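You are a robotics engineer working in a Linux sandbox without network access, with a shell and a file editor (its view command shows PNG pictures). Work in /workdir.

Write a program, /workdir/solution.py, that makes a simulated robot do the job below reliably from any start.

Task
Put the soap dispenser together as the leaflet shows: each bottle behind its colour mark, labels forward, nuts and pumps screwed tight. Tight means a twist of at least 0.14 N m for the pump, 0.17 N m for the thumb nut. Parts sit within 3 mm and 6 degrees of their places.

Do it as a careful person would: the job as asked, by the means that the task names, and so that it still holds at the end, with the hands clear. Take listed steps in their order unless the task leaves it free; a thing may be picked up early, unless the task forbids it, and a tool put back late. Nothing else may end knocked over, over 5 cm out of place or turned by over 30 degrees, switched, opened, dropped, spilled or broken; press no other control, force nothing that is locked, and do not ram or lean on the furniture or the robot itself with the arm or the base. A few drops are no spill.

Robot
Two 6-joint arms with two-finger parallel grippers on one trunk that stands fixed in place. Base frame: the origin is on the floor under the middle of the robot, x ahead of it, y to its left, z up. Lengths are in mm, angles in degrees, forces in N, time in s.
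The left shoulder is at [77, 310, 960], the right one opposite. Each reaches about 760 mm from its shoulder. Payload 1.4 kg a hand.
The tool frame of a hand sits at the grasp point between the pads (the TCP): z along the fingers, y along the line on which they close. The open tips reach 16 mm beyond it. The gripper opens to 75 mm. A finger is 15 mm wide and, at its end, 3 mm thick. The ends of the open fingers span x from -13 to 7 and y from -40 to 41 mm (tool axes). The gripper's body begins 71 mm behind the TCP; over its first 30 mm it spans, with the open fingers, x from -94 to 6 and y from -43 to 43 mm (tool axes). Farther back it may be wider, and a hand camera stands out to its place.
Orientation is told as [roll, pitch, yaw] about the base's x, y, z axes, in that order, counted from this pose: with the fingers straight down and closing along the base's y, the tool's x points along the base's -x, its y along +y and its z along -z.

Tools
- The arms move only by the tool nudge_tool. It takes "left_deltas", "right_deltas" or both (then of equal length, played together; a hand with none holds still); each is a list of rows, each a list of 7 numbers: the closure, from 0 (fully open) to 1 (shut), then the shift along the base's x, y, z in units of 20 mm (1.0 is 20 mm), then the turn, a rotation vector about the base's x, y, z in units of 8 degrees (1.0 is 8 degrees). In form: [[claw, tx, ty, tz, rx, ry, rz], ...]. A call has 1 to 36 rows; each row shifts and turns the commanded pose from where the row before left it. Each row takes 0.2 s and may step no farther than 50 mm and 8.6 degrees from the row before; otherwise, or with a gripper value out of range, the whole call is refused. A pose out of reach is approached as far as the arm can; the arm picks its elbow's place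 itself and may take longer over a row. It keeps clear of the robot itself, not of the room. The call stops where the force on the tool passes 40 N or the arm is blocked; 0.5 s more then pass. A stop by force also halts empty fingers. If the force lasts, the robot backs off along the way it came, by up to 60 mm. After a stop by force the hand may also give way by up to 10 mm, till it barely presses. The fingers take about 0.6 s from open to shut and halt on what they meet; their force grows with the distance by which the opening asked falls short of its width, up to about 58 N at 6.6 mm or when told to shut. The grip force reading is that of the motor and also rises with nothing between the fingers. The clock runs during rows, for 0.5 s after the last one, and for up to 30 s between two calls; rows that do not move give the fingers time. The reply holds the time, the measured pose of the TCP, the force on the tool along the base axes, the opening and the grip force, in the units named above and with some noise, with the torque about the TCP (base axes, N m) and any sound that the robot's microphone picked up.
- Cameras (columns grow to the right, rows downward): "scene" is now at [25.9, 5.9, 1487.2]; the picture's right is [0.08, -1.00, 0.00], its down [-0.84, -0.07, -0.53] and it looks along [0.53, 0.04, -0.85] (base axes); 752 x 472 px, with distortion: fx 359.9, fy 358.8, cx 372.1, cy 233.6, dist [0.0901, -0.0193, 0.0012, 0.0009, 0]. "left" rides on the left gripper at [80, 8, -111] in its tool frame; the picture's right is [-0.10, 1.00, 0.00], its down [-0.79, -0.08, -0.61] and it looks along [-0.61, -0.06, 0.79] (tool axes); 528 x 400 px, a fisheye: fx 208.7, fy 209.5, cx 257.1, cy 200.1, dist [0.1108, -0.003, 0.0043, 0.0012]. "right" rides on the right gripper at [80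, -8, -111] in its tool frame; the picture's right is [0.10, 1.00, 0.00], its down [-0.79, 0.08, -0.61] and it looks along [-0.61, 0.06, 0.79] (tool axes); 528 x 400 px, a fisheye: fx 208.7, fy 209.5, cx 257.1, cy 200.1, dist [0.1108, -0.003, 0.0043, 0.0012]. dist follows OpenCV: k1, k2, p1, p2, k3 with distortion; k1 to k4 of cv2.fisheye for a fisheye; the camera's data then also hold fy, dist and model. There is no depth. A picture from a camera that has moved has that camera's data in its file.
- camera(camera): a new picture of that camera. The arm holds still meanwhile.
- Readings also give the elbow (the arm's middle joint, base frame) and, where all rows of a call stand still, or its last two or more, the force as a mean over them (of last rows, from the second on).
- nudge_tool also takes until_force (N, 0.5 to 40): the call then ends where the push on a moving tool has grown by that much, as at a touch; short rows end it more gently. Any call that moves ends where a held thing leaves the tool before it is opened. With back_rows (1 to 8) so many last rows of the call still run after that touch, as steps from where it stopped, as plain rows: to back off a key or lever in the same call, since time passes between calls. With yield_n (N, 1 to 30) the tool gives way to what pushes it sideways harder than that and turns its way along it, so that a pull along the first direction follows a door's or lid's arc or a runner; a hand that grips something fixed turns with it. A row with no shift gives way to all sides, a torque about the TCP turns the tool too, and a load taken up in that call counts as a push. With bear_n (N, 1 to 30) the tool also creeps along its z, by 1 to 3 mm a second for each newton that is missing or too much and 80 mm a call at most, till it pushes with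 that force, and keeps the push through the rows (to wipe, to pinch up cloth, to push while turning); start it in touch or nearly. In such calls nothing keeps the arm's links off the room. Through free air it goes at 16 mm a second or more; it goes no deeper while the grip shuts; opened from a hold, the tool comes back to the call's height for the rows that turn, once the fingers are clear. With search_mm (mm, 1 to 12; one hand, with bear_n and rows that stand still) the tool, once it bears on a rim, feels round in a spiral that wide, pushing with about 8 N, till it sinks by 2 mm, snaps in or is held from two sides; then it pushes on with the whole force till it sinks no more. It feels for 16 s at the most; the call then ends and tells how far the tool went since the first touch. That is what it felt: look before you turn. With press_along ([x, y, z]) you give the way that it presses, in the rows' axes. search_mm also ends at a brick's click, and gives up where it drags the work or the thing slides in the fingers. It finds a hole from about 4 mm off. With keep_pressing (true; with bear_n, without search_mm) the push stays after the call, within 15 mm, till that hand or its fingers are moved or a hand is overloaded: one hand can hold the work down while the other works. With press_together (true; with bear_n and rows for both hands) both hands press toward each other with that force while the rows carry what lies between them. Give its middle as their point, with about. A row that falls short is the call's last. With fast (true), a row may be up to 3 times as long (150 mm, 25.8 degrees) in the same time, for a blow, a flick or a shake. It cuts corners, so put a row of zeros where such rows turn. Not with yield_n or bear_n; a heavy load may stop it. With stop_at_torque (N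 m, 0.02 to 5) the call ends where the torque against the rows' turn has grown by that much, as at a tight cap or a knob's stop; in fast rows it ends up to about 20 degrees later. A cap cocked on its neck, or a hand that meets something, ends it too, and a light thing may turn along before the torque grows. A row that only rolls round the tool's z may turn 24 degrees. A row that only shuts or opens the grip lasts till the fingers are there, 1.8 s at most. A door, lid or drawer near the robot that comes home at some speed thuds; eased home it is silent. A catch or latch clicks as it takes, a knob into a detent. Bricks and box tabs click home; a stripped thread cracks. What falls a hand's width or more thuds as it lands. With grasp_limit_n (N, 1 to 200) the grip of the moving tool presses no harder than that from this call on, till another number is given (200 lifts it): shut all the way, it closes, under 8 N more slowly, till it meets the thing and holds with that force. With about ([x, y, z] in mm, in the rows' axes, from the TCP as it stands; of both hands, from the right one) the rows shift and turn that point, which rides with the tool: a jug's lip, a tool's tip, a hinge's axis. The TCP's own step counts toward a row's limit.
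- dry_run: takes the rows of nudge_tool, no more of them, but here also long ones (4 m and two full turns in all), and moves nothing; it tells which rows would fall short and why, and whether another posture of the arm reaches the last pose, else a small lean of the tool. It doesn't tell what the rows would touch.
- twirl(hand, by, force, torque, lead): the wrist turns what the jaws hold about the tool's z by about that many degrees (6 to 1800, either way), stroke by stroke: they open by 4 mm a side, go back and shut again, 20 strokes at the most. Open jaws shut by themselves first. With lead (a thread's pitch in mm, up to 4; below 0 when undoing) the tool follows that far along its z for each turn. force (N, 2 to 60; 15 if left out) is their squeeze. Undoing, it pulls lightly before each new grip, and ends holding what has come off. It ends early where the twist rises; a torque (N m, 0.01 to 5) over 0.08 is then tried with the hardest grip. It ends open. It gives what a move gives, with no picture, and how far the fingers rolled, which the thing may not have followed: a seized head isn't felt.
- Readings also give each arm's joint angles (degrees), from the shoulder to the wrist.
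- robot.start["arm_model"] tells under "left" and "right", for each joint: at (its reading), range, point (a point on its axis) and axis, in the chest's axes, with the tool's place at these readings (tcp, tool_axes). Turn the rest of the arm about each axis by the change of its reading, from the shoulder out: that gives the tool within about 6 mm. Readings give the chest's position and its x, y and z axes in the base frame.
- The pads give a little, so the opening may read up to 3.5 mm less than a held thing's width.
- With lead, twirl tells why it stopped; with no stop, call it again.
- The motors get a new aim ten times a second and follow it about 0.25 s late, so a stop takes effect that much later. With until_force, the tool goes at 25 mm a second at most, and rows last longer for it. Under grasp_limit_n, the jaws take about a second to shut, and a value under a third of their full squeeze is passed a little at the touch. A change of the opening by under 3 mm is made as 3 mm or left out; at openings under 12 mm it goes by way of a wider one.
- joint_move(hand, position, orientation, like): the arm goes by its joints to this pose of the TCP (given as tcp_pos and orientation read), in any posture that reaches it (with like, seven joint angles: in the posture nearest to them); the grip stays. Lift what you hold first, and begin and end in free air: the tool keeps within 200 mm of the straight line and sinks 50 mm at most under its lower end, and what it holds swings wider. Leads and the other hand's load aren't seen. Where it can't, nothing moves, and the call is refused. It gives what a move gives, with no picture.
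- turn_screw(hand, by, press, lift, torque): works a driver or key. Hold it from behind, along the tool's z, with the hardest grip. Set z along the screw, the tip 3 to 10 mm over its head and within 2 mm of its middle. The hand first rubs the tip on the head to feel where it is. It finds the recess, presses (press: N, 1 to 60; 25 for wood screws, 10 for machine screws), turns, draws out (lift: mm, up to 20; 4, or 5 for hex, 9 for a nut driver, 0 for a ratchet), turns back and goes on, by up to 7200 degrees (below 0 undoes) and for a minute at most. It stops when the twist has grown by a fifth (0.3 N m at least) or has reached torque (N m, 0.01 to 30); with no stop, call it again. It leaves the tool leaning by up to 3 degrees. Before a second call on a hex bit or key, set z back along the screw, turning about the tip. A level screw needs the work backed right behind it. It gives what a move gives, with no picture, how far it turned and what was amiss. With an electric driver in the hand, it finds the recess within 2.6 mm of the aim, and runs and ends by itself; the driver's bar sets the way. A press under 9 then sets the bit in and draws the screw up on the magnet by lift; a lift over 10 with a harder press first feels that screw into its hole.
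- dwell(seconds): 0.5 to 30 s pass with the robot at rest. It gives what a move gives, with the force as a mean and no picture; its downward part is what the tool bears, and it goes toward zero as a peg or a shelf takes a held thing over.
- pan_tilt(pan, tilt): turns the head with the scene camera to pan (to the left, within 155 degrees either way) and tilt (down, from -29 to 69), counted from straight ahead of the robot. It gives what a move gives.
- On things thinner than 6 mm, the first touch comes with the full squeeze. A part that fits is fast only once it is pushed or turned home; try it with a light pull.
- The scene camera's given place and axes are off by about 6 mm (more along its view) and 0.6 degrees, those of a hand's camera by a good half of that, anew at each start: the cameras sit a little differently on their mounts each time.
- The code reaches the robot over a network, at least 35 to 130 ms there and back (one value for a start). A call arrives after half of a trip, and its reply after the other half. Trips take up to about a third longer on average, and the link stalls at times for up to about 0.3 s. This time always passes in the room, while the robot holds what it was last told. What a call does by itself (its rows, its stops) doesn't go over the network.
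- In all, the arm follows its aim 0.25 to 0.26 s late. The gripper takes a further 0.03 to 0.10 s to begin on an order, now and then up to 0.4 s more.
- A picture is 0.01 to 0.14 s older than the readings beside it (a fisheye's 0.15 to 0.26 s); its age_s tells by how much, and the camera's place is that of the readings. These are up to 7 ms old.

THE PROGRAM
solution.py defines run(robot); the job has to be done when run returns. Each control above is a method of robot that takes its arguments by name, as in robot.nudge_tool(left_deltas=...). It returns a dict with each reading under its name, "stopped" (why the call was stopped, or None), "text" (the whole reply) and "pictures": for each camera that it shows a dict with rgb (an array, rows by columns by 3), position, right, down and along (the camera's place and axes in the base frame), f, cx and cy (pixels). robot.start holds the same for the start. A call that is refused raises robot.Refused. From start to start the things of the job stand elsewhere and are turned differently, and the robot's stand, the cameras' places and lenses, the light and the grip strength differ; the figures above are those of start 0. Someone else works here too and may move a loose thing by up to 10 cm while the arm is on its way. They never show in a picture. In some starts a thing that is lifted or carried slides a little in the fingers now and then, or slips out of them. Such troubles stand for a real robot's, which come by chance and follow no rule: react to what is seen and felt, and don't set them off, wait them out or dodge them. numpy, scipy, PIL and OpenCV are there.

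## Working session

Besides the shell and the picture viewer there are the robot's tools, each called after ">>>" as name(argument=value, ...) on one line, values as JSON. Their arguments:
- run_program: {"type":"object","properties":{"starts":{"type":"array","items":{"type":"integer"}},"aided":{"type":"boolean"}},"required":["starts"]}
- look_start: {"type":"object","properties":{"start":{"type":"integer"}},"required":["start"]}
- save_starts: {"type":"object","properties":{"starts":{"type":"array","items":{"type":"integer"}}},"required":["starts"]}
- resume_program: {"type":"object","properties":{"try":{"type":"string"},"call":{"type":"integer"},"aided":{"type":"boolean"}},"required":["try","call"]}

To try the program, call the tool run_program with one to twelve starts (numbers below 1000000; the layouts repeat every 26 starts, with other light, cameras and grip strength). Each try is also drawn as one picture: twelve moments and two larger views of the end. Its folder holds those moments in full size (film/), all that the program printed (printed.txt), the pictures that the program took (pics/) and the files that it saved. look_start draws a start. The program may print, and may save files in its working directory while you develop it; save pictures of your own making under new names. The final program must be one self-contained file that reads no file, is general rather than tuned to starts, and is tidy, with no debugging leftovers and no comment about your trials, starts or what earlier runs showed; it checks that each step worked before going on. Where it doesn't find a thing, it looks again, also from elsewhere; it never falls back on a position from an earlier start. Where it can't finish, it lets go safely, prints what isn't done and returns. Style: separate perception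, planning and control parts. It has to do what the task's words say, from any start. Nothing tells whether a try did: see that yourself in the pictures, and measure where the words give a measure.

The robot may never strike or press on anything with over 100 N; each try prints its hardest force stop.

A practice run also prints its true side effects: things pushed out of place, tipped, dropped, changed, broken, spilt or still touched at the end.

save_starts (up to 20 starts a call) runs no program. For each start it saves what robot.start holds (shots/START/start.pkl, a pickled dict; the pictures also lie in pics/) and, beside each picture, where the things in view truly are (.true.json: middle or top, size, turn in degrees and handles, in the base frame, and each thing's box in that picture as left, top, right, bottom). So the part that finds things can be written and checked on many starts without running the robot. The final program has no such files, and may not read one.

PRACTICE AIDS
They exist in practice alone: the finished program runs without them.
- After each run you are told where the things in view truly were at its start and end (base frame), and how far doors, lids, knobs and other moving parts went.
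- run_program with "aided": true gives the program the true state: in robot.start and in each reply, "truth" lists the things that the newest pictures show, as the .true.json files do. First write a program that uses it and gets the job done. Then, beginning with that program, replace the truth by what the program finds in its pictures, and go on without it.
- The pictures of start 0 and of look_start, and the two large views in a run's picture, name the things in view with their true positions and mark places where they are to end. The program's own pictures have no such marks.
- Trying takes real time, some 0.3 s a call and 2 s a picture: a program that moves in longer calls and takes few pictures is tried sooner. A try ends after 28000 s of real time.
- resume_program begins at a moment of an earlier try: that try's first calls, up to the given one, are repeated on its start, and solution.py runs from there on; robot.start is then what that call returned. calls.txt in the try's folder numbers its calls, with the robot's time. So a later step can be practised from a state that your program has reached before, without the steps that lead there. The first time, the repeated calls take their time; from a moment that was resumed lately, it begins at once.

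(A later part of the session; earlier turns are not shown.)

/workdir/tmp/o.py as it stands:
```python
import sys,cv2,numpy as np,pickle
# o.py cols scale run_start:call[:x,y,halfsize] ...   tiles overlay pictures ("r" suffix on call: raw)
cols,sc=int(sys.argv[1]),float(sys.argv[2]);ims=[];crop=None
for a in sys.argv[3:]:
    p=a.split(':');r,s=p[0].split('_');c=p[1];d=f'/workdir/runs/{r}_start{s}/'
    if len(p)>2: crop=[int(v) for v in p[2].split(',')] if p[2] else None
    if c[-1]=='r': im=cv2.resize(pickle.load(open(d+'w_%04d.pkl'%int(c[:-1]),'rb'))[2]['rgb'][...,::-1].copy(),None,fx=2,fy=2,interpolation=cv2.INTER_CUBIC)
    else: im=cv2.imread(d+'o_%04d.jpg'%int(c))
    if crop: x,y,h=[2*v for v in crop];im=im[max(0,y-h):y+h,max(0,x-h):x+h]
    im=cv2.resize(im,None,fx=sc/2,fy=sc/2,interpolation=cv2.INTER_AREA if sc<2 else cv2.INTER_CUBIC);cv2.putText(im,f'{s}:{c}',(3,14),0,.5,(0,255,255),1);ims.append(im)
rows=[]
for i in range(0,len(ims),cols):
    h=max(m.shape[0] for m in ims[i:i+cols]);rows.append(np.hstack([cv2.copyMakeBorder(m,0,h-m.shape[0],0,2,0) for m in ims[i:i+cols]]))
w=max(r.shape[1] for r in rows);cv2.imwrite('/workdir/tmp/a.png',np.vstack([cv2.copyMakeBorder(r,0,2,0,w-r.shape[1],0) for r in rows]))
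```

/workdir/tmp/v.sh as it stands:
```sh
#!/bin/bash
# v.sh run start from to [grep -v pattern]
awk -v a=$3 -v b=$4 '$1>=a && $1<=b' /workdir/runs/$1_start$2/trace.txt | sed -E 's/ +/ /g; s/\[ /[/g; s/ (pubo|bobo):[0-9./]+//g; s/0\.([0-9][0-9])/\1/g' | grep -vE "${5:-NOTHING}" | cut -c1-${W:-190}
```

>>> run_program(starts=[26,27,29,31,34,36], aided=true)

```text
start 26: the program ran to its end; ended at 1259 s after 466 calls; force stops 0; side effects: none; picture: runs/036_start26/film.png
truly, at the start (base frame, mm): dispenser holder middle [467.0, 77.0, 798.0], turned -64.0 degrees; shampoo refill bottle middle [546.0, 324.0, 806.0], turned -30.0 degrees; conditioner refill bottle middle [487.0, 420.0, 806.0], turned -119.0 degrees; body wash refill bottle middle [456.0, 303.0, 806.0], turned -143.0 degrees; lock plate middle [414.0, -154.0, 763.0], turned 6.0 degrees; drip pan middle [357.0, 403.0, 757.0], turned -83.0 degrees; pump middle [558.0, -134.0, 813.0], turned -84.0 degrees; pump middle [565.0, -204.0, 813.0], turned -84.0 degrees; pump middle [572.0, -274.0, 813.0], turned -84.0 degrees; thumb nut middle [373.0, -269.0, 756.0], turned -166.0 degrees; thumb nut middle [473.0, -277.0, 756.0], turned -61.0 degrees; note block middle [308.0, 585.0, 780.0], turned -86.0 degrees; bottle board middle [449.0, 390.0, 744.0], turned -83.0 degrees; steel cup middle [308.0, 680.0, 777.0], turned -90.0 degrees; green caddy middle [485.0, 630.0, 772.0], turned -90.0 degrees; pump board middle [456.0, -215.0, 780.0], turned -84.0 degrees
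truly, at the end (base frame, mm): dispenser holder middle [367.0, 78.0, 798.0], turned -75.0 degrees; shampoo refill bottle middle [373.0, 138.0, 809.0], turned -74.0 degrees; conditioner refill bottle middle [388.0, 83.0, 809.0], turned -76.0 degrees; body wash refill bottle middle [403.0, 30.0, 809.0], turned -75.0 degrees; lock plate middle [388.0, 84.0, 845.0], turned 105.0 degrees; drip pan middle [334.0, 70.0, 760.0], turned 105.0 degrees; pump middle [383.0, 84.0, 848.0], turned -96.0 degrees; pump middle [572.0, -274.0, 813.0], turned -84.0 degrees; thumb nut middle [538.0, -215.0, 756.0], turned -56.0 degrees; pump board middle [456.0, -215.0, 780.0], turned -84.0 degrees
Could not put the lock plate on: injected drop.
Could not screw the first nut on: injected drop.
Could not screw the second nut on: the second nut is not where it was.
Could not screw the second nut on: no hand can get at the second nut.
Could not screw the second nut on: no hand can get at the second nut.
Could not screw the second nut on: no hand can get at the second nut.
Could not screw the first pump on: injected drop.
Could not screw the second pump on: injected drop.
Could not put the drip pan in: injected drop.
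The dispenser is put together.

start 27: the program ran to its end; ended at 2842 s after 797 calls; force stops 0; side effects: none; picture: runs/036_start27/film.png
truly, at the start (base frame, mm): dispenser holder middle [429.0, 134.0, 798.0], turned -12.0 degrees; shampoo refill bottle middle [555.0, 401.0, 806.0], turned -81.0 degrees; conditioner refill bottle middle [479.0, 502.0, 806.0], turned -75.0 degrees; body wash refill bottle middle [444.0, 401.0, 806.0], turned -31.0 degrees; lock plate middle [413.0, -109.0, 763.0], turned 1.0 degrees; drip pan middle [351.0, 350.0, 757.0], turned 112.0 degrees; pump middle [559.0, -101.0, 813.0], turned -89.0 degrees; pump middle [560.0, -171.0, 813.0], turned -89.0 degrees; pump middle [561.0, -241.0, 813.0], turned -89.0 degrees; thumb nut middle [351.0, -220.0, 756.0], turned -89.0 degrees; thumb nut middle [480.0, -223.0, 756.0], turned 111.0 degrees; note block middle [308.0, 635.0, 780.0], turned -86.0 degrees; bottle board middle [443.0, 439.0, 744.0], turned -81.0 degrees; steel cup middle [308.0, 730.0, 777.0], turned -90.0 degrees; green caddy middle [485.0, 680.0, 772.0], turned -90.0 degrees; pump board middle [450.0, -173.0, 780.0], turned -89.0 degrees
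truly, at the end (base frame, mm): dispenser holder middle [379.0, 88.0, 798.0], turned -72.0 degrees; shampoo refill bottle middle [383.0, 147.0, 809.0], turned -73.0 degrees; conditioner refill bottle middle [399.0, 95.0, 809.0], turned -73.0 degrees; body wash refill bottle middle [417.0, 41.0, 809.0], turned -72.0 degrees; lock plate middle [400.0, 94.0, 845.0], turned 108.0 degrees; drip pan middle [346.0, 78.0, 760.0], turned -72.0 degrees; pump middle [559.0, -101.0, 813.0], turned -89.0 degrees; pump middle [607.0, 174.0, 758.0], turned -63.0 degrees; thumb nut middle [432.0, -9.0, 860.0], turned -175.0 degrees; pump board middle [450.0, -173.0, 780.0], turned -89.0 degrees; coffee capsule middle [552.0, -229.0, 548.0], turned -90.0 degrees; milk pot middle [617.0, -229.0, 546.0], turned -90.0 degrees
Could not put the lock plate on: injected drop.
Could not put the lock plate on: the fingers did not close on the plate.
Could not put the lock plate on: the fingers did not close on the plate.
Could not screw the first nut on: injected drop.
Could not screw the first nut on: the first nut is not where it was.
Could not screw the second nut on: injected drop.
Could not screw the first pump on: injected drop.
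Could not screw the first pump on: the first pump is nowhere to be seen.
Could not screw the first pump on: the first pump is nowhere to be seen.
Could not screw the first pump on: the first pump is nowhere to be seen.
Could not screw the second pump on: injected drop.
Could not screw the second pump on: the orange bottle is nowhere to be seen.
Could not screw the second pump on: the orange bottle is nowhere to be seen.
Could not screw the second pump on: the orange bottle is nowhere to be seen.
Could not put the drip pan in: injected drop.
The dispenser is put together.

start 29: the program ran to its end; ended at 1503 s after 534 calls; force stops 0; side effects: none; picture: runs/036_start29/film.png
truly, at the start (base frame, mm): dispenser holder middle [370.0, 115.0, 798.0], turned 10.0 degrees; shampoo refill bottle middle [492.0, 391.0, 806.0], turned -98.0 degrees; conditioner refill bottle middle [463.0, 507.0, 806.0], turned -98.0 degrees; body wash refill bottle middle [388.0, 406.0, 806.0], turned -98.0 degrees; lock plate middle [375.0, -52.0, 763.0], turned -6.0 degrees; drip pan middle [302.0, 558.0, 757.0], turned -25.0 degrees; pump middle [520.0, -62.0, 813.0], turned -96.0 degrees; pump middle [513.0, -131.0, 813.0], turned -96.0 degrees; pump middle [506.0, -201.0, 813.0], turned -96.0 degrees; thumb nut middle [319.0, -176.0, 756.0], turned 133.0 degrees; thumb nut middle [431.0, -182.0, 756.0], turned -138.0 degrees; bottle board middle [396.0, 461.0, 744.0], turned -98.0 degrees; note block middle [258.0, 685.0, 780.0], turned -86.0 degrees; steel cup middle [258.0, 780.0, 777.0], turned -90.0 degrees; green caddy middle [435.0, 730.0, 772.0], turned -90.0 degrees; pump board middle [404.0, -120.0, 780.0], turned -96.0 degrees
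truly, at the end (base frame, mm): dispenser holder middle [337.0, 97.0, 798.0], turned 10.0 degrees; shampoo refill bottle middle [277.0, 109.0, 809.0], turned 10.0 degrees; conditioner refill bottle middle [333.0, 119.0, 809.0], turned 10.0 degrees; body wash refill bottle middle [388.0, 129.0, 809.0], turned 10.0 degrees; lock plate middle [333.0, 120.0, 845.0], turned -170.0 degrees; drip pan middle [342.0, 65.0, 760.0], turned 10.0 degrees; pump middle [465.0, 100.0, 758.0], turned 103.0 degrees; pump middle [513.0, -131.0, 813.0], turned -96.0 degrees; pump middle [443.0, 46.0, 762.0], turned 88.0 degrees; thumb nut middle [227.0, 99.0, 860.0], turned 87.0 degrees; thumb nut middle [439.0, 138.0, 860.0], turned -150.0 degrees; pump board middle [404.0, -120.0, 780.0], turned -96.0 degrees; leaflet middle [696.0, 216.0, 873.0], turned -92.0 degrees; coffee capsule middle [502.0, -179.0, 548.0], turned -90.0 degrees; milk pot middle [567.0, -179.0, 546.0], turned -90.0 degrees; tea board middle [630.0, -107.0, 534.0], turned -90.0 degrees
Could not put the white bottle in: the left arm was stopped: stopped in row 5 (left hand): the held thing left the tool; the commanded pose is now the measured one.
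Could not put the lock plate on: injected drop.
Could not screw the first nut on: the right arm was stopped: stopped in row 5 (right hand): the held thing left the tool; the commanded pose is now the measured one.
Could not screw the first nut on: injected drop.
Could not screw the second nut on: the left arm was stopped: stopped in row 5 (left hand): the held thing left the tool; the commanded pose is now the measured one.
Could not screw the second nut on: injected drop.
Could not screw the first pump on: injected drop.
Could not screw the first pump on: the fingers did not close on the first pump.
Could not screw the first pump on: the fingers did not close on the first pump.
Could not screw the first pump on: the fingers did not close on the first pump.
Could not screw the second pump on: injected drop.
Could not screw the second pump on: no hand can get at the second pump.
Could not screw the second pump on: no hand can get at the second pump.
Could not screw the second pump on: no hand can get at the second pump.
Could not put the drip pan in: injected drop.
The dispenser is put together.

start 31: the program ran to its end; ended at 682 s after 239 calls; force stops 0; side effects: none; picture: runs/036_start31/film.png
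truly, at the start (base frame, mm): dispenser holder middle [374.0, 150.0, 798.0], turned 18.0 degrees; shampoo refill bottle middle [505.0, 444.0, 806.0], turned -87.0 degrees; conditioner refill bottle middle [452.0, 530.0, 806.0], turned -151.0 degrees; body wash refill bottle middle [405.0, 422.0, 806.0], turned -152.0 degrees; lock plate middle [355.0, -71.0, 763.0], turned 1.0 degrees; drip pan middle [290.0, 454.0, 757.0], turned 67.0 degrees; pump middle [500.0, -64.0, 813.0], turned -89.0 degrees; pump middle [501.0, -134.0, 813.0], turned -89.0 degrees; pump middle [503.0, -204.0, 813.0], turned -89.0 degrees; thumb nut middle [293.0, -182.0, 756.0], turned -89.0 degrees; thumb nut middle [393.0, -189.0, 756.0], turned 67.0 degrees; note block middle [258.0, 685.0, 780.0], turned -86.0 degrees; bottle board middle [397.0, 493.0, 744.0], turned -87.0 degrees; steel cup middle [258.0, 780.0, 777.0], turned -90.0 degrees; green caddy middle [435.0, 730.0, 772.0], turned -90.0 degrees; pump board middle [392.0, -135.0, 780.0], turned -89.0 degrees
truly, at the end (base frame, mm): dispenser holder middle [340.0, 104.0, 798.0], turned 6.0 degrees; shampoo refill bottle middle [281.0, 120.0, 809.0], turned 6.0 degrees; conditioner refill bottle middle [338.0, 126.0, 809.0], turned 6.0 degrees; body wash refill bottle middle [392.0, 132.0, 809.0], turned 6.0 degrees; lock plate middle [308.0, 10.0, 742.0], turned 2.0 degrees; drip pan middle [290.0, 454.0, 757.0], turned 67.0 degrees; pump middle [499.0, -65.0, 813.0], turned -88.0 degrees; pump middle [501.0, -135.0, 813.0], turned -88.0 degrees; pump middle [503.0, -205.0, 813.0], turned -88.0 degrees; thumb nut middle [293.0, -185.0, 756.0], turned -88.0 degrees; thumb nut middle [393.0, -192.0, 756.0], turned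 68.0 degrees; note block middle [258.0, 685.0, 780.0], turned -86.0 degrees; steel cup middle [258.0, 780.0, 777.0], turned -90.0 degrees; bottle board middle [397.0, 493.0, 744.0], turned -87.0 degrees; green caddy middle [435.0, 730.0, 772.0], turned -90.0 degrees
Could not put the orange bottle in: the left arm was stopped: stopped in row 7 (left hand): the held thing left the tool; the commanded pose is now the measured one.
Could not put the lock plate on: injected drop.
Could not put the lock plate on: a finger met something on its way down to the plate.
Could not put the lock plate on: a finger met something on its way down to the plate.
Could not put the lock plate on: a finger met something on its way down to the plate.
Not done: put the lock plate on; screw the first nut on; screw the second nut on; screw the first pump on; screw the second pump on; put the drip pan in

start 34: the program ran to its end; ended at 3570 s after 1075 calls; force stops 0; side effects: disp nut0 on the floor; picture: runs/036_start34/film.png
truly, at the start (base frame, mm): dispenser holder middle [490.0, 79.0, 798.0], turned -13.0 degrees; shampoo refill bottle middle [545.0, 291.0, 806.0], turned -3.0 degrees; conditioner refill bottle middle [488.0, 394.0, 806.0], turned -78.0 degrees; body wash refill bottle middle [452.0, 274.0, 806.0], turned -78.0 degrees; lock plate middle [419.0, -104.0, 763.0], turned -2.0 degrees; drip pan middle [344.0, 379.0, 757.0], turned 132.0 degrees; pump middle [565.0, -105.0, 813.0], turned -92.0 degrees; pump middle [562.0, -175.0, 813.0], turned -92.0 degrees; pump middle [559.0, -245.0, 813.0], turned -92.0 degrees; thumb nut middle [363.0, -223.0, 756.0], turned -72.0 degrees; thumb nut middle [478.0, -217.0, 756.0], turned 134.0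 degrees; note block middle [308.0, 535.0, 780.0], turned -86.0 degrees; steel cup middle [308.0, 630.0, 777.0], turned -90.0 degrees; pump board middle [453.0, -171.0, 780.0], turned -92.0 degrees; green caddy middle [485.0, 580.0, 772.0], turned -90.0 degrees; bottle board middle [441.0, 328.0, 744.0], turned -78.0 degrees
truly, at the end (base frame, mm): dispenser holder middle [416.0, 119.0, 798.0], turned -11.0 degrees; shampoo refill bottle middle [440.0, 202.0, 770.0], turned 165.0 degrees; conditioner refill bottle middle [421.0, 140.0, 809.0], turned -11.0 degrees; body wash refill bottle middle [475.0, 130.0, 809.0], turned -11.0 degrees; lock plate middle [548.0, 170.0, 771.0], turned -9.0 degrees; drip pan middle [345.0, 392.0, 757.0], turned 118.0 degrees; pump middle [565.0, -105.0, 813.0], turned -92.0 degrees; pump middle [532.0, 259.0, 767.0], turned -142.0 degrees; pump middle [673.0, 176.0, 766.0], turned 158.0 degrees; thumb nut middle [-280.0, 1658.0, 7.0], turned -137.0 degrees; thumb nut middle [511.0, -89.0, 756.0], turned 173.0 degrees; note block middle [308.0, 535.0, 780.0], turned -86.0 degrees; steel cup middle [308.0, 630.0, 777.0], turned -90.0 degrees; green caddy middle [485.0, 580.0, 772.0], turned -90.0 degrees; bottle board middle [445.0, 342.0, 744.0], turned -82.0 degrees
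Could not put the lock plate on: injected drop.
Could not screw the first nut on: injected drop.
Could not screw the first nut on: the first nut is not where it was.
Could not screw the first nut on: the first nut is not where it was.
Could not screw the first nut on: the first nut is nowhere to be seen.
Could not screw the second nut on: injected drop.
Could not screw the second nut on: something holds the left hand back.
Could not screw the second nut on: the second nut is nowhere to be seen.
Could not screw the second nut on: the second nut is not where it was.
Could not screw the first pump on: injected drop.
Could not screw the first pump on: something holds the left hand back.
Could not screw the first pump on: a finger met something on its way down to the first pump.
Could not screw the first pump on: a finger met something on its way down to the first pump.
Could not screw the second pump on: injected drop.
Could not screw the second pump on: no hand can take the second pump to its place.
Could not screw the second pump on: the second pump is not where it was.
Could not screw the second pump on: the second pump is not where it was.
Could not put the drip pan in: no hand can get at the pan.
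Could not put the drip pan in: no hand can get at the pan.
Could not put the drip pan in: no hand can get at the pan.
Could not put the drip pan in: no hand can get at the pan.
The dispenser is put together.

start 36: the program ran to its end; ended at 3158 s after 892 calls; force stops 0; side effects: none; picture: runs/036_start36/film.png
truly, at the start (base frame, mm): dispenser holder middle [424.0, 174.0, 798.0], turned 28.0 degrees; shampoo refill bottle middle [553.0, 381.0, 806.0], turned -92.0 degrees; conditioner refill bottle middle [511.0, 492.0, 806.0], turned -92.0 degrees; body wash refill bottle middle [448.0, 384.0, 806.0], turned -92.0 degrees; lock plate middle [395.0, -109.0, 763.0], turned 6.0 degrees; drip pan middle [358.0, 536.0, 757.0], turned 166.0 degrees; pump middle [539.0, -90.0, 813.0], turned -84.0 degrees; pump middle [546.0, -159.0, 813.0], turned -84.0 degrees; pump middle [553.0, -229.0, 813.0], turned -84.0 degrees; thumb nut middle [379.0, -219.0, 756.0], turned 140.0 degrees; thumb nut middle [471.0, -224.0, 756.0], turned -15.0 degrees; note block middle [308.0, 635.0, 780.0], turned -86.0 degrees; bottle board middle [450.0, 439.0, 744.0], turned -92.0 degrees; steel cup middle [308.0, 730.0, 777.0], turned -90.0 degrees; green caddy middle [485.0, 680.0, 772.0], turned -90.0 degrees; pump board middle [437.0, -170.0, 780.0], turned -84.0 degrees
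truly, at the end (base frame, mm): dispenser holder middle [381.0, 71.0, 798.0], turned 4.0 degrees; shampoo refill bottle middle [324.0, 89.0, 809.0], turned 4.0 degrees; conditioner refill bottle middle [380.0, 93.0, 809.0], turned 4.0 degrees; body wash refill bottle middle [436.0, 98.0, 809.0], turned 5.0 degrees; lock plate middle [379.0, 94.0, 845.0], turned 4.0 degrees; drip pan middle [383.0, 37.0, 760.0], turned -176.0 degrees; pump middle [555.0, -84.0, 813.0], turned -94.0 degrees; pump middle [435.0, 92.0, 848.0], turned -14.0 degrees; pump middle [475.0, -13.0, 760.0], turned 177.0 degrees; thumb nut middle [378.0, 231.0, 752.0], turned -32.0 degrees; thumb nut middle [530.0, -134.0, 756.0], turned -18.0 degrees; pump board middle [456.0, -167.0, 780.0], turned -84.0 degrees; leaflet middle [780.0, 192.0, 873.0], turned -83.0 degrees; coffee capsule middle [552.0, -229.0, 548.0], turned -90.0 degrees; tea board middle [680.0, -157.0, 534.0], turned -90.0 degrees; berry tea carton middle [682.0, -229.0, 559.0], turned -90.0 degrees
Could not put the lock plate on: injected drop.
Could not screw the first nut on: injected drop.
Could not screw the first nut on: the first nut is not where it was.
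Could not screw the first nut on: no hand can take the first nut to its place.
Could not screw the first nut on: no hand can take the first nut to its place.
Could not screw the second nut on: the second nut is not where it was.
Could not screw the second nut on: a finger met something on its way down to the second nut.
Could not screw the second nut on: no hand can get at the second nut.
Could not screw the second nut on: no hand can get at the second nut.
Could not screw the first pump on: injected drop.
Could not screw the first pump on: the first pump is nowhere to be seen.
Could not screw the first pump on: the first pump is nowhere to be seen.
Could not screw the first pump on: the first pump is nowhere to be seen.
Could not screw the second pump on: injected drop.
Could not screw the second pump on: something holds the right hand back.
Could not screw the second pump on: something holds the right hand back.
Could not screw the second pump on: something holds the right hand back.
Could not put the drip pan in: injected drop.
Could not put the drip pan in: something holds the left hand back.
The dispenser is put together.
```

```bash
cd /workdir; for s in 26 36; do echo "-- $s"; awk '/== screw the second nut/,/== (done|FAILED) screw the second nut/' runs/036_start$s/trace.txt | grep -vE "settle|line_up|  see|travel| on (None|holder|left|right) " | sed -E 's/ +/ /g' | cut -c1-160 | head -40; done; ls runs/036_start26/s_* runs/036_start36/s_*
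```

```text
-- 26
 244 622 == screw the second nut on
 244 622 plan second nut right w 24.0 tilt 0.0 at take 0.0 at place 0.0 rating 0.0 cost 0.0 0s
 244 622 take second nut
 244 622 grip second nut
 249 642 TROUBLE in see the second nut is not where it was
 249 642 clear
 253 653 lose second nut
 261 673 find_stray second nut 4 rating 0.82 20s
 261 673 stray second nut True None T(327.3 89.3 16 y19 t0) err(-0.0 -0.9 0.5 y-0 l0)
 261 673 plan second nut NONE 0s
 261 673 plan second nut NONE 1s
 261 673 TROUBLE in rearrange no hand can get at the second nut
 261 673 clear
 264 695 plan second nut NONE 0s
 264 695 plan second nut NONE 1s
 264 695 TROUBLE in rearrange no hand can get at the second nut
 264 695 clear
 265 695 plan second nut NONE 0s
 265 695 plan second nut NONE 1s
 265 695 TROUBLE in rearrange no hand can get at the second nut
 265 695 clear
 265 695 == FAILED screw the second nut on T(327.3 89.3 16 y19 t0) err(0.1 -0.8 0.5 y-0 l0) | holder T(367.0 78.0 798 y-75 t0) err(2.7 -0.1 0.0 y0 l0)
-- 36
 409 1127 == screw the second nut on
 409 1127 plan second nut right w 24.0 tilt 40.0 at take 40.0 at place 40.0 rating -8.0 cost 0.0 0s
 409 1127 take second nut
 409 1127 grip second nut
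 411 1136 TROUBLE in see the second nut is not where it was
 411 1136 clear
 414 1146 lose second nut
 422 1166 find_stray second nut 4 rating 0.77 20s
 422 1166 stray second nut True None T(118.2 -216.8 16 y-22 t0) err(-1.8 0.4 0.5 y-0 l0)
 422 1166 plan second nut NONE 0s
 422 1166 plan second nut right w 24.0 tilt 40.0 at take 40.0 at place 40.0 rating -22.13 cost 3.59 1s
 422 1166 take second nut
 422 1166 grip second nut
 427 1193 JOINTMOVE
 429 1196 JOINTMOVE
 432 1202 JOINTMOVE
 436 1208 JOINTMOVE
 442 1220 JOINTMOVE
 442 1220 slide miss [5.7 2.9 7.3] [ 0.4 -1.4 0.2] F [-2.8 0.4 5.2]
 442 1220 TROUBLE in grip a finger met something on its way down to the second nut
 442 1220 clear
 446 1231 lose first pump
 446 1231 lose second pump
 446 1231 lose third pump
 446 1231 lose second nut
 455 1258 find_stray first pump 4 rating 0.62 32s
 455 1258 stray first pump True None T(170.8 -237.5 73 y-85 t0) err(-15.5 -1.5 -0.8 y-4 l2)
 463 1311 find_stray second pump 4 rating 0.6 20s
 463 1311 stray second pump True None T(167.9 -308.5 73 y-88 t0) err(-15.1 -1.5 -1.8 y-0 l2)
 472 1360 find_stray third pump 4 rating 0.64 32s
 472 1360 stray third pump True None T(162.8 -166.8 73 y-97 t0) err(-3.8 -0.6 0.9 y2 l1)
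 480 1418 find_stray second nut 4 rating 0.79 23s
 480 1418 stray second nut True None T(134.3 -214.9 16 y-22 t0) err(-2.7 0.4 0.5 y-0 l0)
 480 1418 plan second nut NONE 0s
 480 1418 plan second nut NONE 2s
 480 1418 TROUBLE in rearrange no hand can get at the second nut
 480 1418 clear
 483 1443 plan second nut NONE 0s
 483 1443 plan second nut NONE 1s
 483 1443 TROUBLE in rearrange no hand can get at the second nut
runs/036_start26/s_0138.pkl
runs/036_start26/s_0190.pkl
runs/036_start26/s_0219.pkl
runs/036_start26/s_0261.pkl
runs/036_start26/s_0290.pkl
runs/036_start26/s_0348.pkl
runs/036_start26/s_0379.pkl
runs/036_start26/s_0438.pkl
runs/036_start36/s_0145.pkl
runs/036_start36/s_0204.pkl
runs/036_start36/s_0226.pkl
runs/036_start36/s_0256.pkl
runs/036_start36/s_0283.pkl
runs/036_start36/s_0312.pkl
runs/036_start36/s_0348.pkl
runs/036_start36/s_0378.pkl
runs/036_start36/s_0407.pkl
runs/036_start36/s_0422.pkl
runs/036_start36/s_0455.pkl
runs/036_start36/s_0463.pkl
runs/036_start36/s_0472.pkl
runs/036_start36/s_0480.pkl
runs/036_start36/s_0512.pkl
runs/036_start36/s_0516.pkl
runs/036_start36/s_0532.pkl
runs/036_start36/s_0537.pkl
runs/036_start36/s_0546.pkl
runs/036_start36/s_0551.pkl
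runs/036_start36/s_0561.pkl
runs/036_start36/s_0566.pkl
runs/036_start36/s_0584.pkl
runs/036_start36/s_0589.pkl
runs/036_start36/s_0598.pkl
runs/036_start36/s_0603.pkl
runs/036_start36/s_0612.pkl
runs/036_start36/s_0618.pkl
runs/036_start36/s_0635.pkl
runs/036_start36/s_0640.pkl
runs/036_start36/s_0649.pkl
runs/036_start36/s_0654.pkl
runs/036_start36/s_0663.pkl
runs/036_start36/s_0667.pkl
runs/036_start36/s_0693.pkl
runs/036_start36/s_0812.pkl
runs/036_start36/s_0847.pkl
```

```bash
cd /workdir; cat tmp/moves.py; python3 tmp/moves.py 034 | head -40
```

```text
import pickle,glob,sys,numpy as np
for d in sorted(sum((glob.glob('/workdir/runs/%s_start*'%r) for r in sys.argv[1:]),[])):
    last={}
    for n,k,kw,o in pickle.load(open(d+'/log.pkl','rb')):
        if k!='camera' or not o.get('truth'): continue
        for t in o['truth']:
            if t['name']=='thumb nut' and t['centre'][2]<760:
                key=tuple(t['centre'][:2])
                if all(np.hypot(key[0]-a,key[1]-b)>8 for a,b in last): last[key]=n
    print(d[-7:],{(int(a),int(b)):n for (a,b),n in last.items()})
start52 {(373, -269): 4, (473, -277): 4, (529, -255): 322}
start53 {(351, -220): 4, (480, -223): 4, (367, -214): 324, (385, -211): 349}
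start54 {(342, -198): 4, (448, -180): 4}
start55 {(319, -176): 4, (431, -182): 4}
start56 {(361, -239): 4, (459, -224): 4}
start57 {(293, -182): 4, (393, -189): 4}
start58 {(344, -194): 4, (387, -178): 4, (392, -87): 310, (416, -135): 360}
start59 {(298, -158): 4, (383, -145): 4}
start60 {(363, -223): 4, (478, -217): 4}
start61 {(327, -101): 4, (403, -83): 4}
start62 {(379, -219): 4, (471, -224): 4}
start63 {(291, -303): 4, (371, -309): 4}
```

```bash
cd /workdir; W=170 tmp/v.sh 036 36 409 446 | head -70; python3 tmp/o.py 3 1 036_36:411 036_36:424 036_36:428 036_36:433 036_36:441 036_26:264
```

```text
 409 1127 == FAILED screw the first nut on T(10.7 153.6 12 y-67 t90) err(-0.0 -0.5 0.2 y0 l90) | holder T(381.0 71.0 798 y4 t0) err(-4.8 -4.6 0.0 y-0 l0)
 409 1127 == screw the second nut on
 409 1127 plan second nut right w 24.0 tilt 40.0 at take 40.0 at place 40.0 rating -8.0 cost 0.0 0s
 409 1127 take second nut
 409 1127 grip second nut
 409 1127 travel right
 411 1136 see r holder:75/26/73 sepu:79/70/78 thpu:81/47/81 !senu:04/1.00/03
 411 1136 second nut on None T(118.2 -216.8 16 y-22 t0) err(-50.4 -83.3 0.5 y0 l0) 
 411 1136 TROUBLE in see the second nut is not where it was
 411 1136 clear
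 414 1146 see s holder:65/58/62 pan:86/1.00/85 fipu:70/96/64 sepu:68/95/59 thpu:68/96/62 orbo:75/70/74 grbo:79/69/79 whbo:76/71/74 !senu:03/1.00/01 plate:81/81/80 finu:71
 414 1146 second nut on None T(118.2 -216.8 16 y-22 t0) err(-50.4 -83.3 0.5 y0 l0) 
 414 1146 lose second nut
 414 1146 see s holder:65/58/62 pan:85/1.00/85 fipu:70/96/64 sepu:68/95/59 thpu:69/96/62 orbo:75/70/74 grbo:79/69/79 whbo:76/71/74 plate:81/81/79 finu:71/1.00/68
 415 1146 see s holder:66/58/63 pan:85/1.00/85 fipu:71/96/64 sepu:67/95/59 thpu:69/96/62 orbo:75/70/73 grbo:79/69/79 whbo:76/71/73 plate:81/81/79 finu:71/1.00/68
 415 1146 travel right
 418 1155 see r fipu:70/97/66 sepu:74/96/71 thpu:71/97/67
 418 1155 travel right
 420 1161 see r holder:67/48/66
 420 1161 travel right
 422 1166 see r holder:68/20/65 fipu:73/1.00/72 sepu:70/1.00/67 thpu:60/94/58
 422 1166 find_stray second nut 4 rating 77 20s
 422 1166 stray second nut True None T(118.2 -216.8 16 y-22 t0) err(-1.8 0.4 0.5 y-0 l0)
 422 1166 plan second nut NONE 0s
 422 1166 plan second nut right w 24.0 tilt 40.0 at take 40.0 at place 40.0 rating -22.13 cost 3.59 1s
 422 1166 take second nut
 422 1166 grip second nut
 423 1182 travel right
 425 1189 see r holder:75/29/73 fipu:69/31/50 sepu:72/80/68 thpu:83/11/83 grbo:74/17/73 plate:73/22/73 senu:82/97/80
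 425 1189 second nut on None T(118.2 -216.8 16 y-22 t0) err(-1.1 0.2 0.2 y-0 l0) 
 425 1189 line_up right right 1.8 second nut
 427 1193 JOINTMOVE
 427 1193 settle miss [5.7 -0.5 7.4] [0.1 -1.6 -0.6]
 429 1196 JOINTMOVE
 429 1196 settle miss [2. -0. 3.4] [-0. -0.5 -0.1]
 430 1199 settle miss [-5.6 -0.2 -6.1] [-0.1 0.8 -0. ]
 432 1202 JOINTMOVE
 432 1202 settle miss [3. -1.4 4. ] [-0.4 -0.4 -0.5]
 433 1205 settle miss [-0.6 -0.4 -1.1] [0. 0.2 0.2]
 434 1205 see r holder:75/26/72 fipu:61/10/47 sepu:71/47/67 grbo:67/13/67 senu:74/1.00/73
 434 1205 second nut on None T(122.2 -216.1 16 y-22 t0) err(-5.1 -1.1 0.7 y-0 l0) 
 436 1208 JOINTMOVE
 436 1208 settle miss [2.7 -0.8 2.6] [0.1 -0.9 -0.2]
 437 1211 settle miss [-3.6 -0.2 -4.1] [0.2 0.9 0.2]
 438 1214 settle miss [-2.5 1.8 -1.9] [0.1 0.5 0.4]
 439 1216 settle miss [0.1 0.4 -0.3] [0.1 0.2 0.2]
 440 1216 see r holder:75/26/72 fipu:59/10/32 sepu:70/53/66 grbo:80/13/78 senu:74/1.00/72
 440 1216 second nut on None T(123.2 -216.1 16 y-22 t0) err(-5.4 -1.1 0.6 y-0 l0) 
 442 1220 JOINTMOVE
 442 1220 slide miss [5.7 2.9 7.3] [0.4 -1.4 0.2] F [-2.8 0.4 5.2]
 442 1220 TROUBLE in grip a finger met something on its way down to the second nut
 442 1220 clear
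 446 1231 see s holder:65/58/62 pan:86/1.00/85 !fipu:13/96/10 !sepu:14/95/10 !thpu:24/96/16 orbo:75/70/74 grbo:79/69/79 whbo:76/71/74 plate:81/82/79 finu:71/1.00/68 !senu
 446 1231 second nut on None T(134.3 -214.9 16 y-22 t0) err(-16.5 -2.4 0.6 y-0 l0) 
 446 1231 lose first pump
 446 1231 lose second pump
 446 1231 lose third pump
 446 1231 lose second nut
 446 1231 see s holder:65/58/62 pan:86/1.00/85 orbo:75/70/74 grbo:79/69/79 whbo:76/71/74 plate:81/82/79 finu:71/1.00/68[ WARN:0@0.015] global loadsave.cpp:275 findDecoder imread_('/workdir/runs/036_start36/o_0424.jpg'): can't open/read file: check file path/integrity
Traceback (most recent call last):
  File "/workdir/tmp/o.py", line 10, in <module>
    im=cv2.resize(im,None,fx=sc/2,fy=sc/2,interpolation=cv2.INTER_AREA if sc<2 else cv2.INTER_CUBIC);cv2.putText(im,f'{s}:{c}',(3,14),0,.5,(0,255,255),1);ims.append(im)
cv2.error: OpenCV(4.12.0) /io/opencv/modules/imgproc/src/resize.cpp:4208: error: (-215:Assertion failed) !ssize.empty() in function 'resize'
```

View /workdir/tmp/a.png

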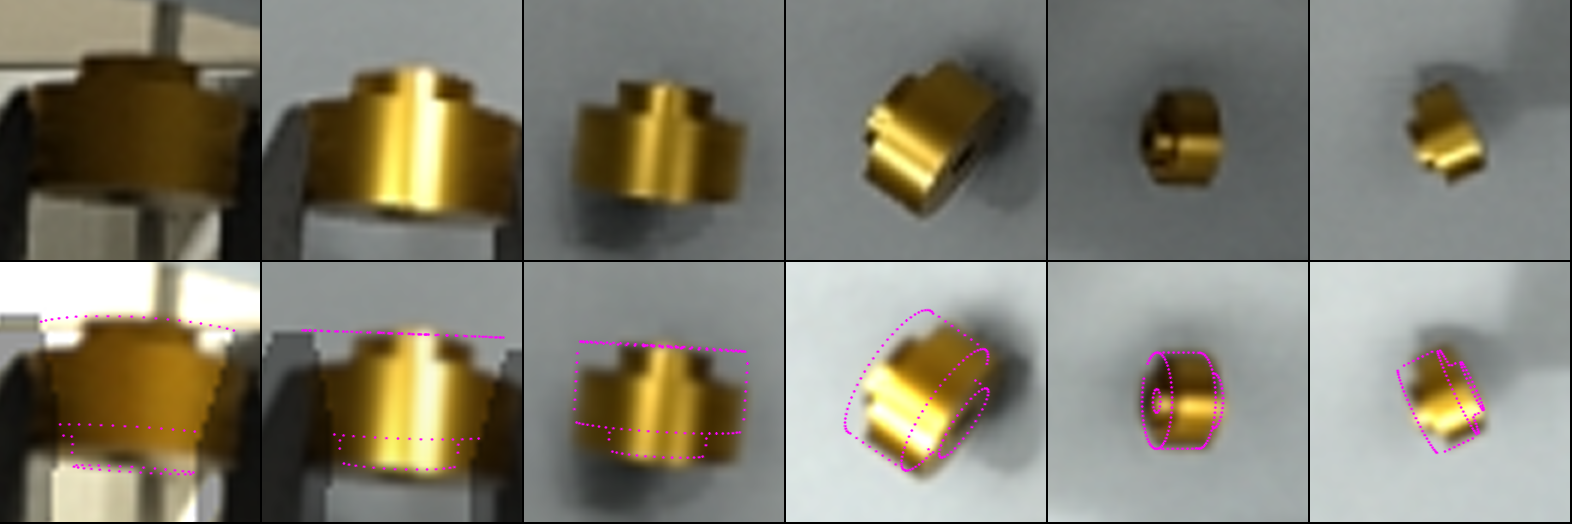

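```bash
cd /workdir; ls; wc -l src/*; ls runs | tail -20; cat mk.sh; cat tmp/o.py
```

```text
ck.sh
dev
mk.sh
pics
runs
shots
solution.py
src
start0
tmp
   186 src/m1_geometry.py
   285 src/m2_shapes.py
   182 src/m3_vision.py
   274 src/m4_world.py
   376 src/m5_finder.py
   347 src/m6_plan.py
   148 src/m7_arm.py
   398 src/m8_hands.py
   383 src/m9_job.py
  2579 total
034_start56
034_start57
034_start58
034_start59
034_start60
034_start61
034_start62
034_start63
035_start53
035_start54
035_start57
035_start58
035_start62
035_start63
036_start26
036_start27
036_start29
036_start31
036_start34
036_start36
#!/bin/bash
# mk.sh experiment.py : build an experimental solution.py
cd /workdir; cat src/m*.py tmp/devtools.py "$@" > solution.py
import sys,cv2,numpy as np,pickle
# o.py cols scale run_start:call[:x,y,halfsize] ...   tiles overlay pictures ("r" suffix on call: raw)
cols,sc=int(sys.argv[1]),float(sys.argv[2]);ims=[];crop=None
for a in sys.argv[3:]:
    p=a.split(':');r,s=p[0].split('_');c=p[1];d=f'/workdir/runs/{r}_start{s}/'
    if len(p)>2: crop=[int(v) for v in p[2].split(',')] if p[2] else None
    if c[-1]=='r': im=cv2.resize(pickle.load(open(d+'w_%04d.pkl'%int(c[:-1]),'rb'))[2]['rgb'][...,::-1].copy(),None,fx=2,fy=2,interpolation=cv2.INTER_CUBIC)
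    else: im=cv2.imread(d+'o_%04d.jpg'%int(c))
    if crop: x,y,h=[2*v for v in crop];im=im[max(0,y-h):y+h,max(0,x-h):x+h]
    im=cv2.resize(im,None,fx=sc/2,fy=sc/2,interpolation=cv2.INTER_AREA if sc<2 else cv2.INTER_CUBIC);cv2.putText(im,f'{s}:{c}',(3,14),0,.5,(0,255,255),1);ims.append(im)
rows=[]
for i in range(0,len(ims),cols):
    h=max(m.shape[0] for m in ims[i:i+cols]);rows.append(np.hstack([cv2.copyMakeBorder(m,0,h-m.shape[0],0,2,0) for m in ims[i:i+cols]]))
w=max(r.shape[1] for r in rows);cv2.imwrite('/workdir/tmp/a.png',np.vstack([cv2.copyMakeBorder(r,0,2,0,w-r.shape[1],0) for r in rows]))
```

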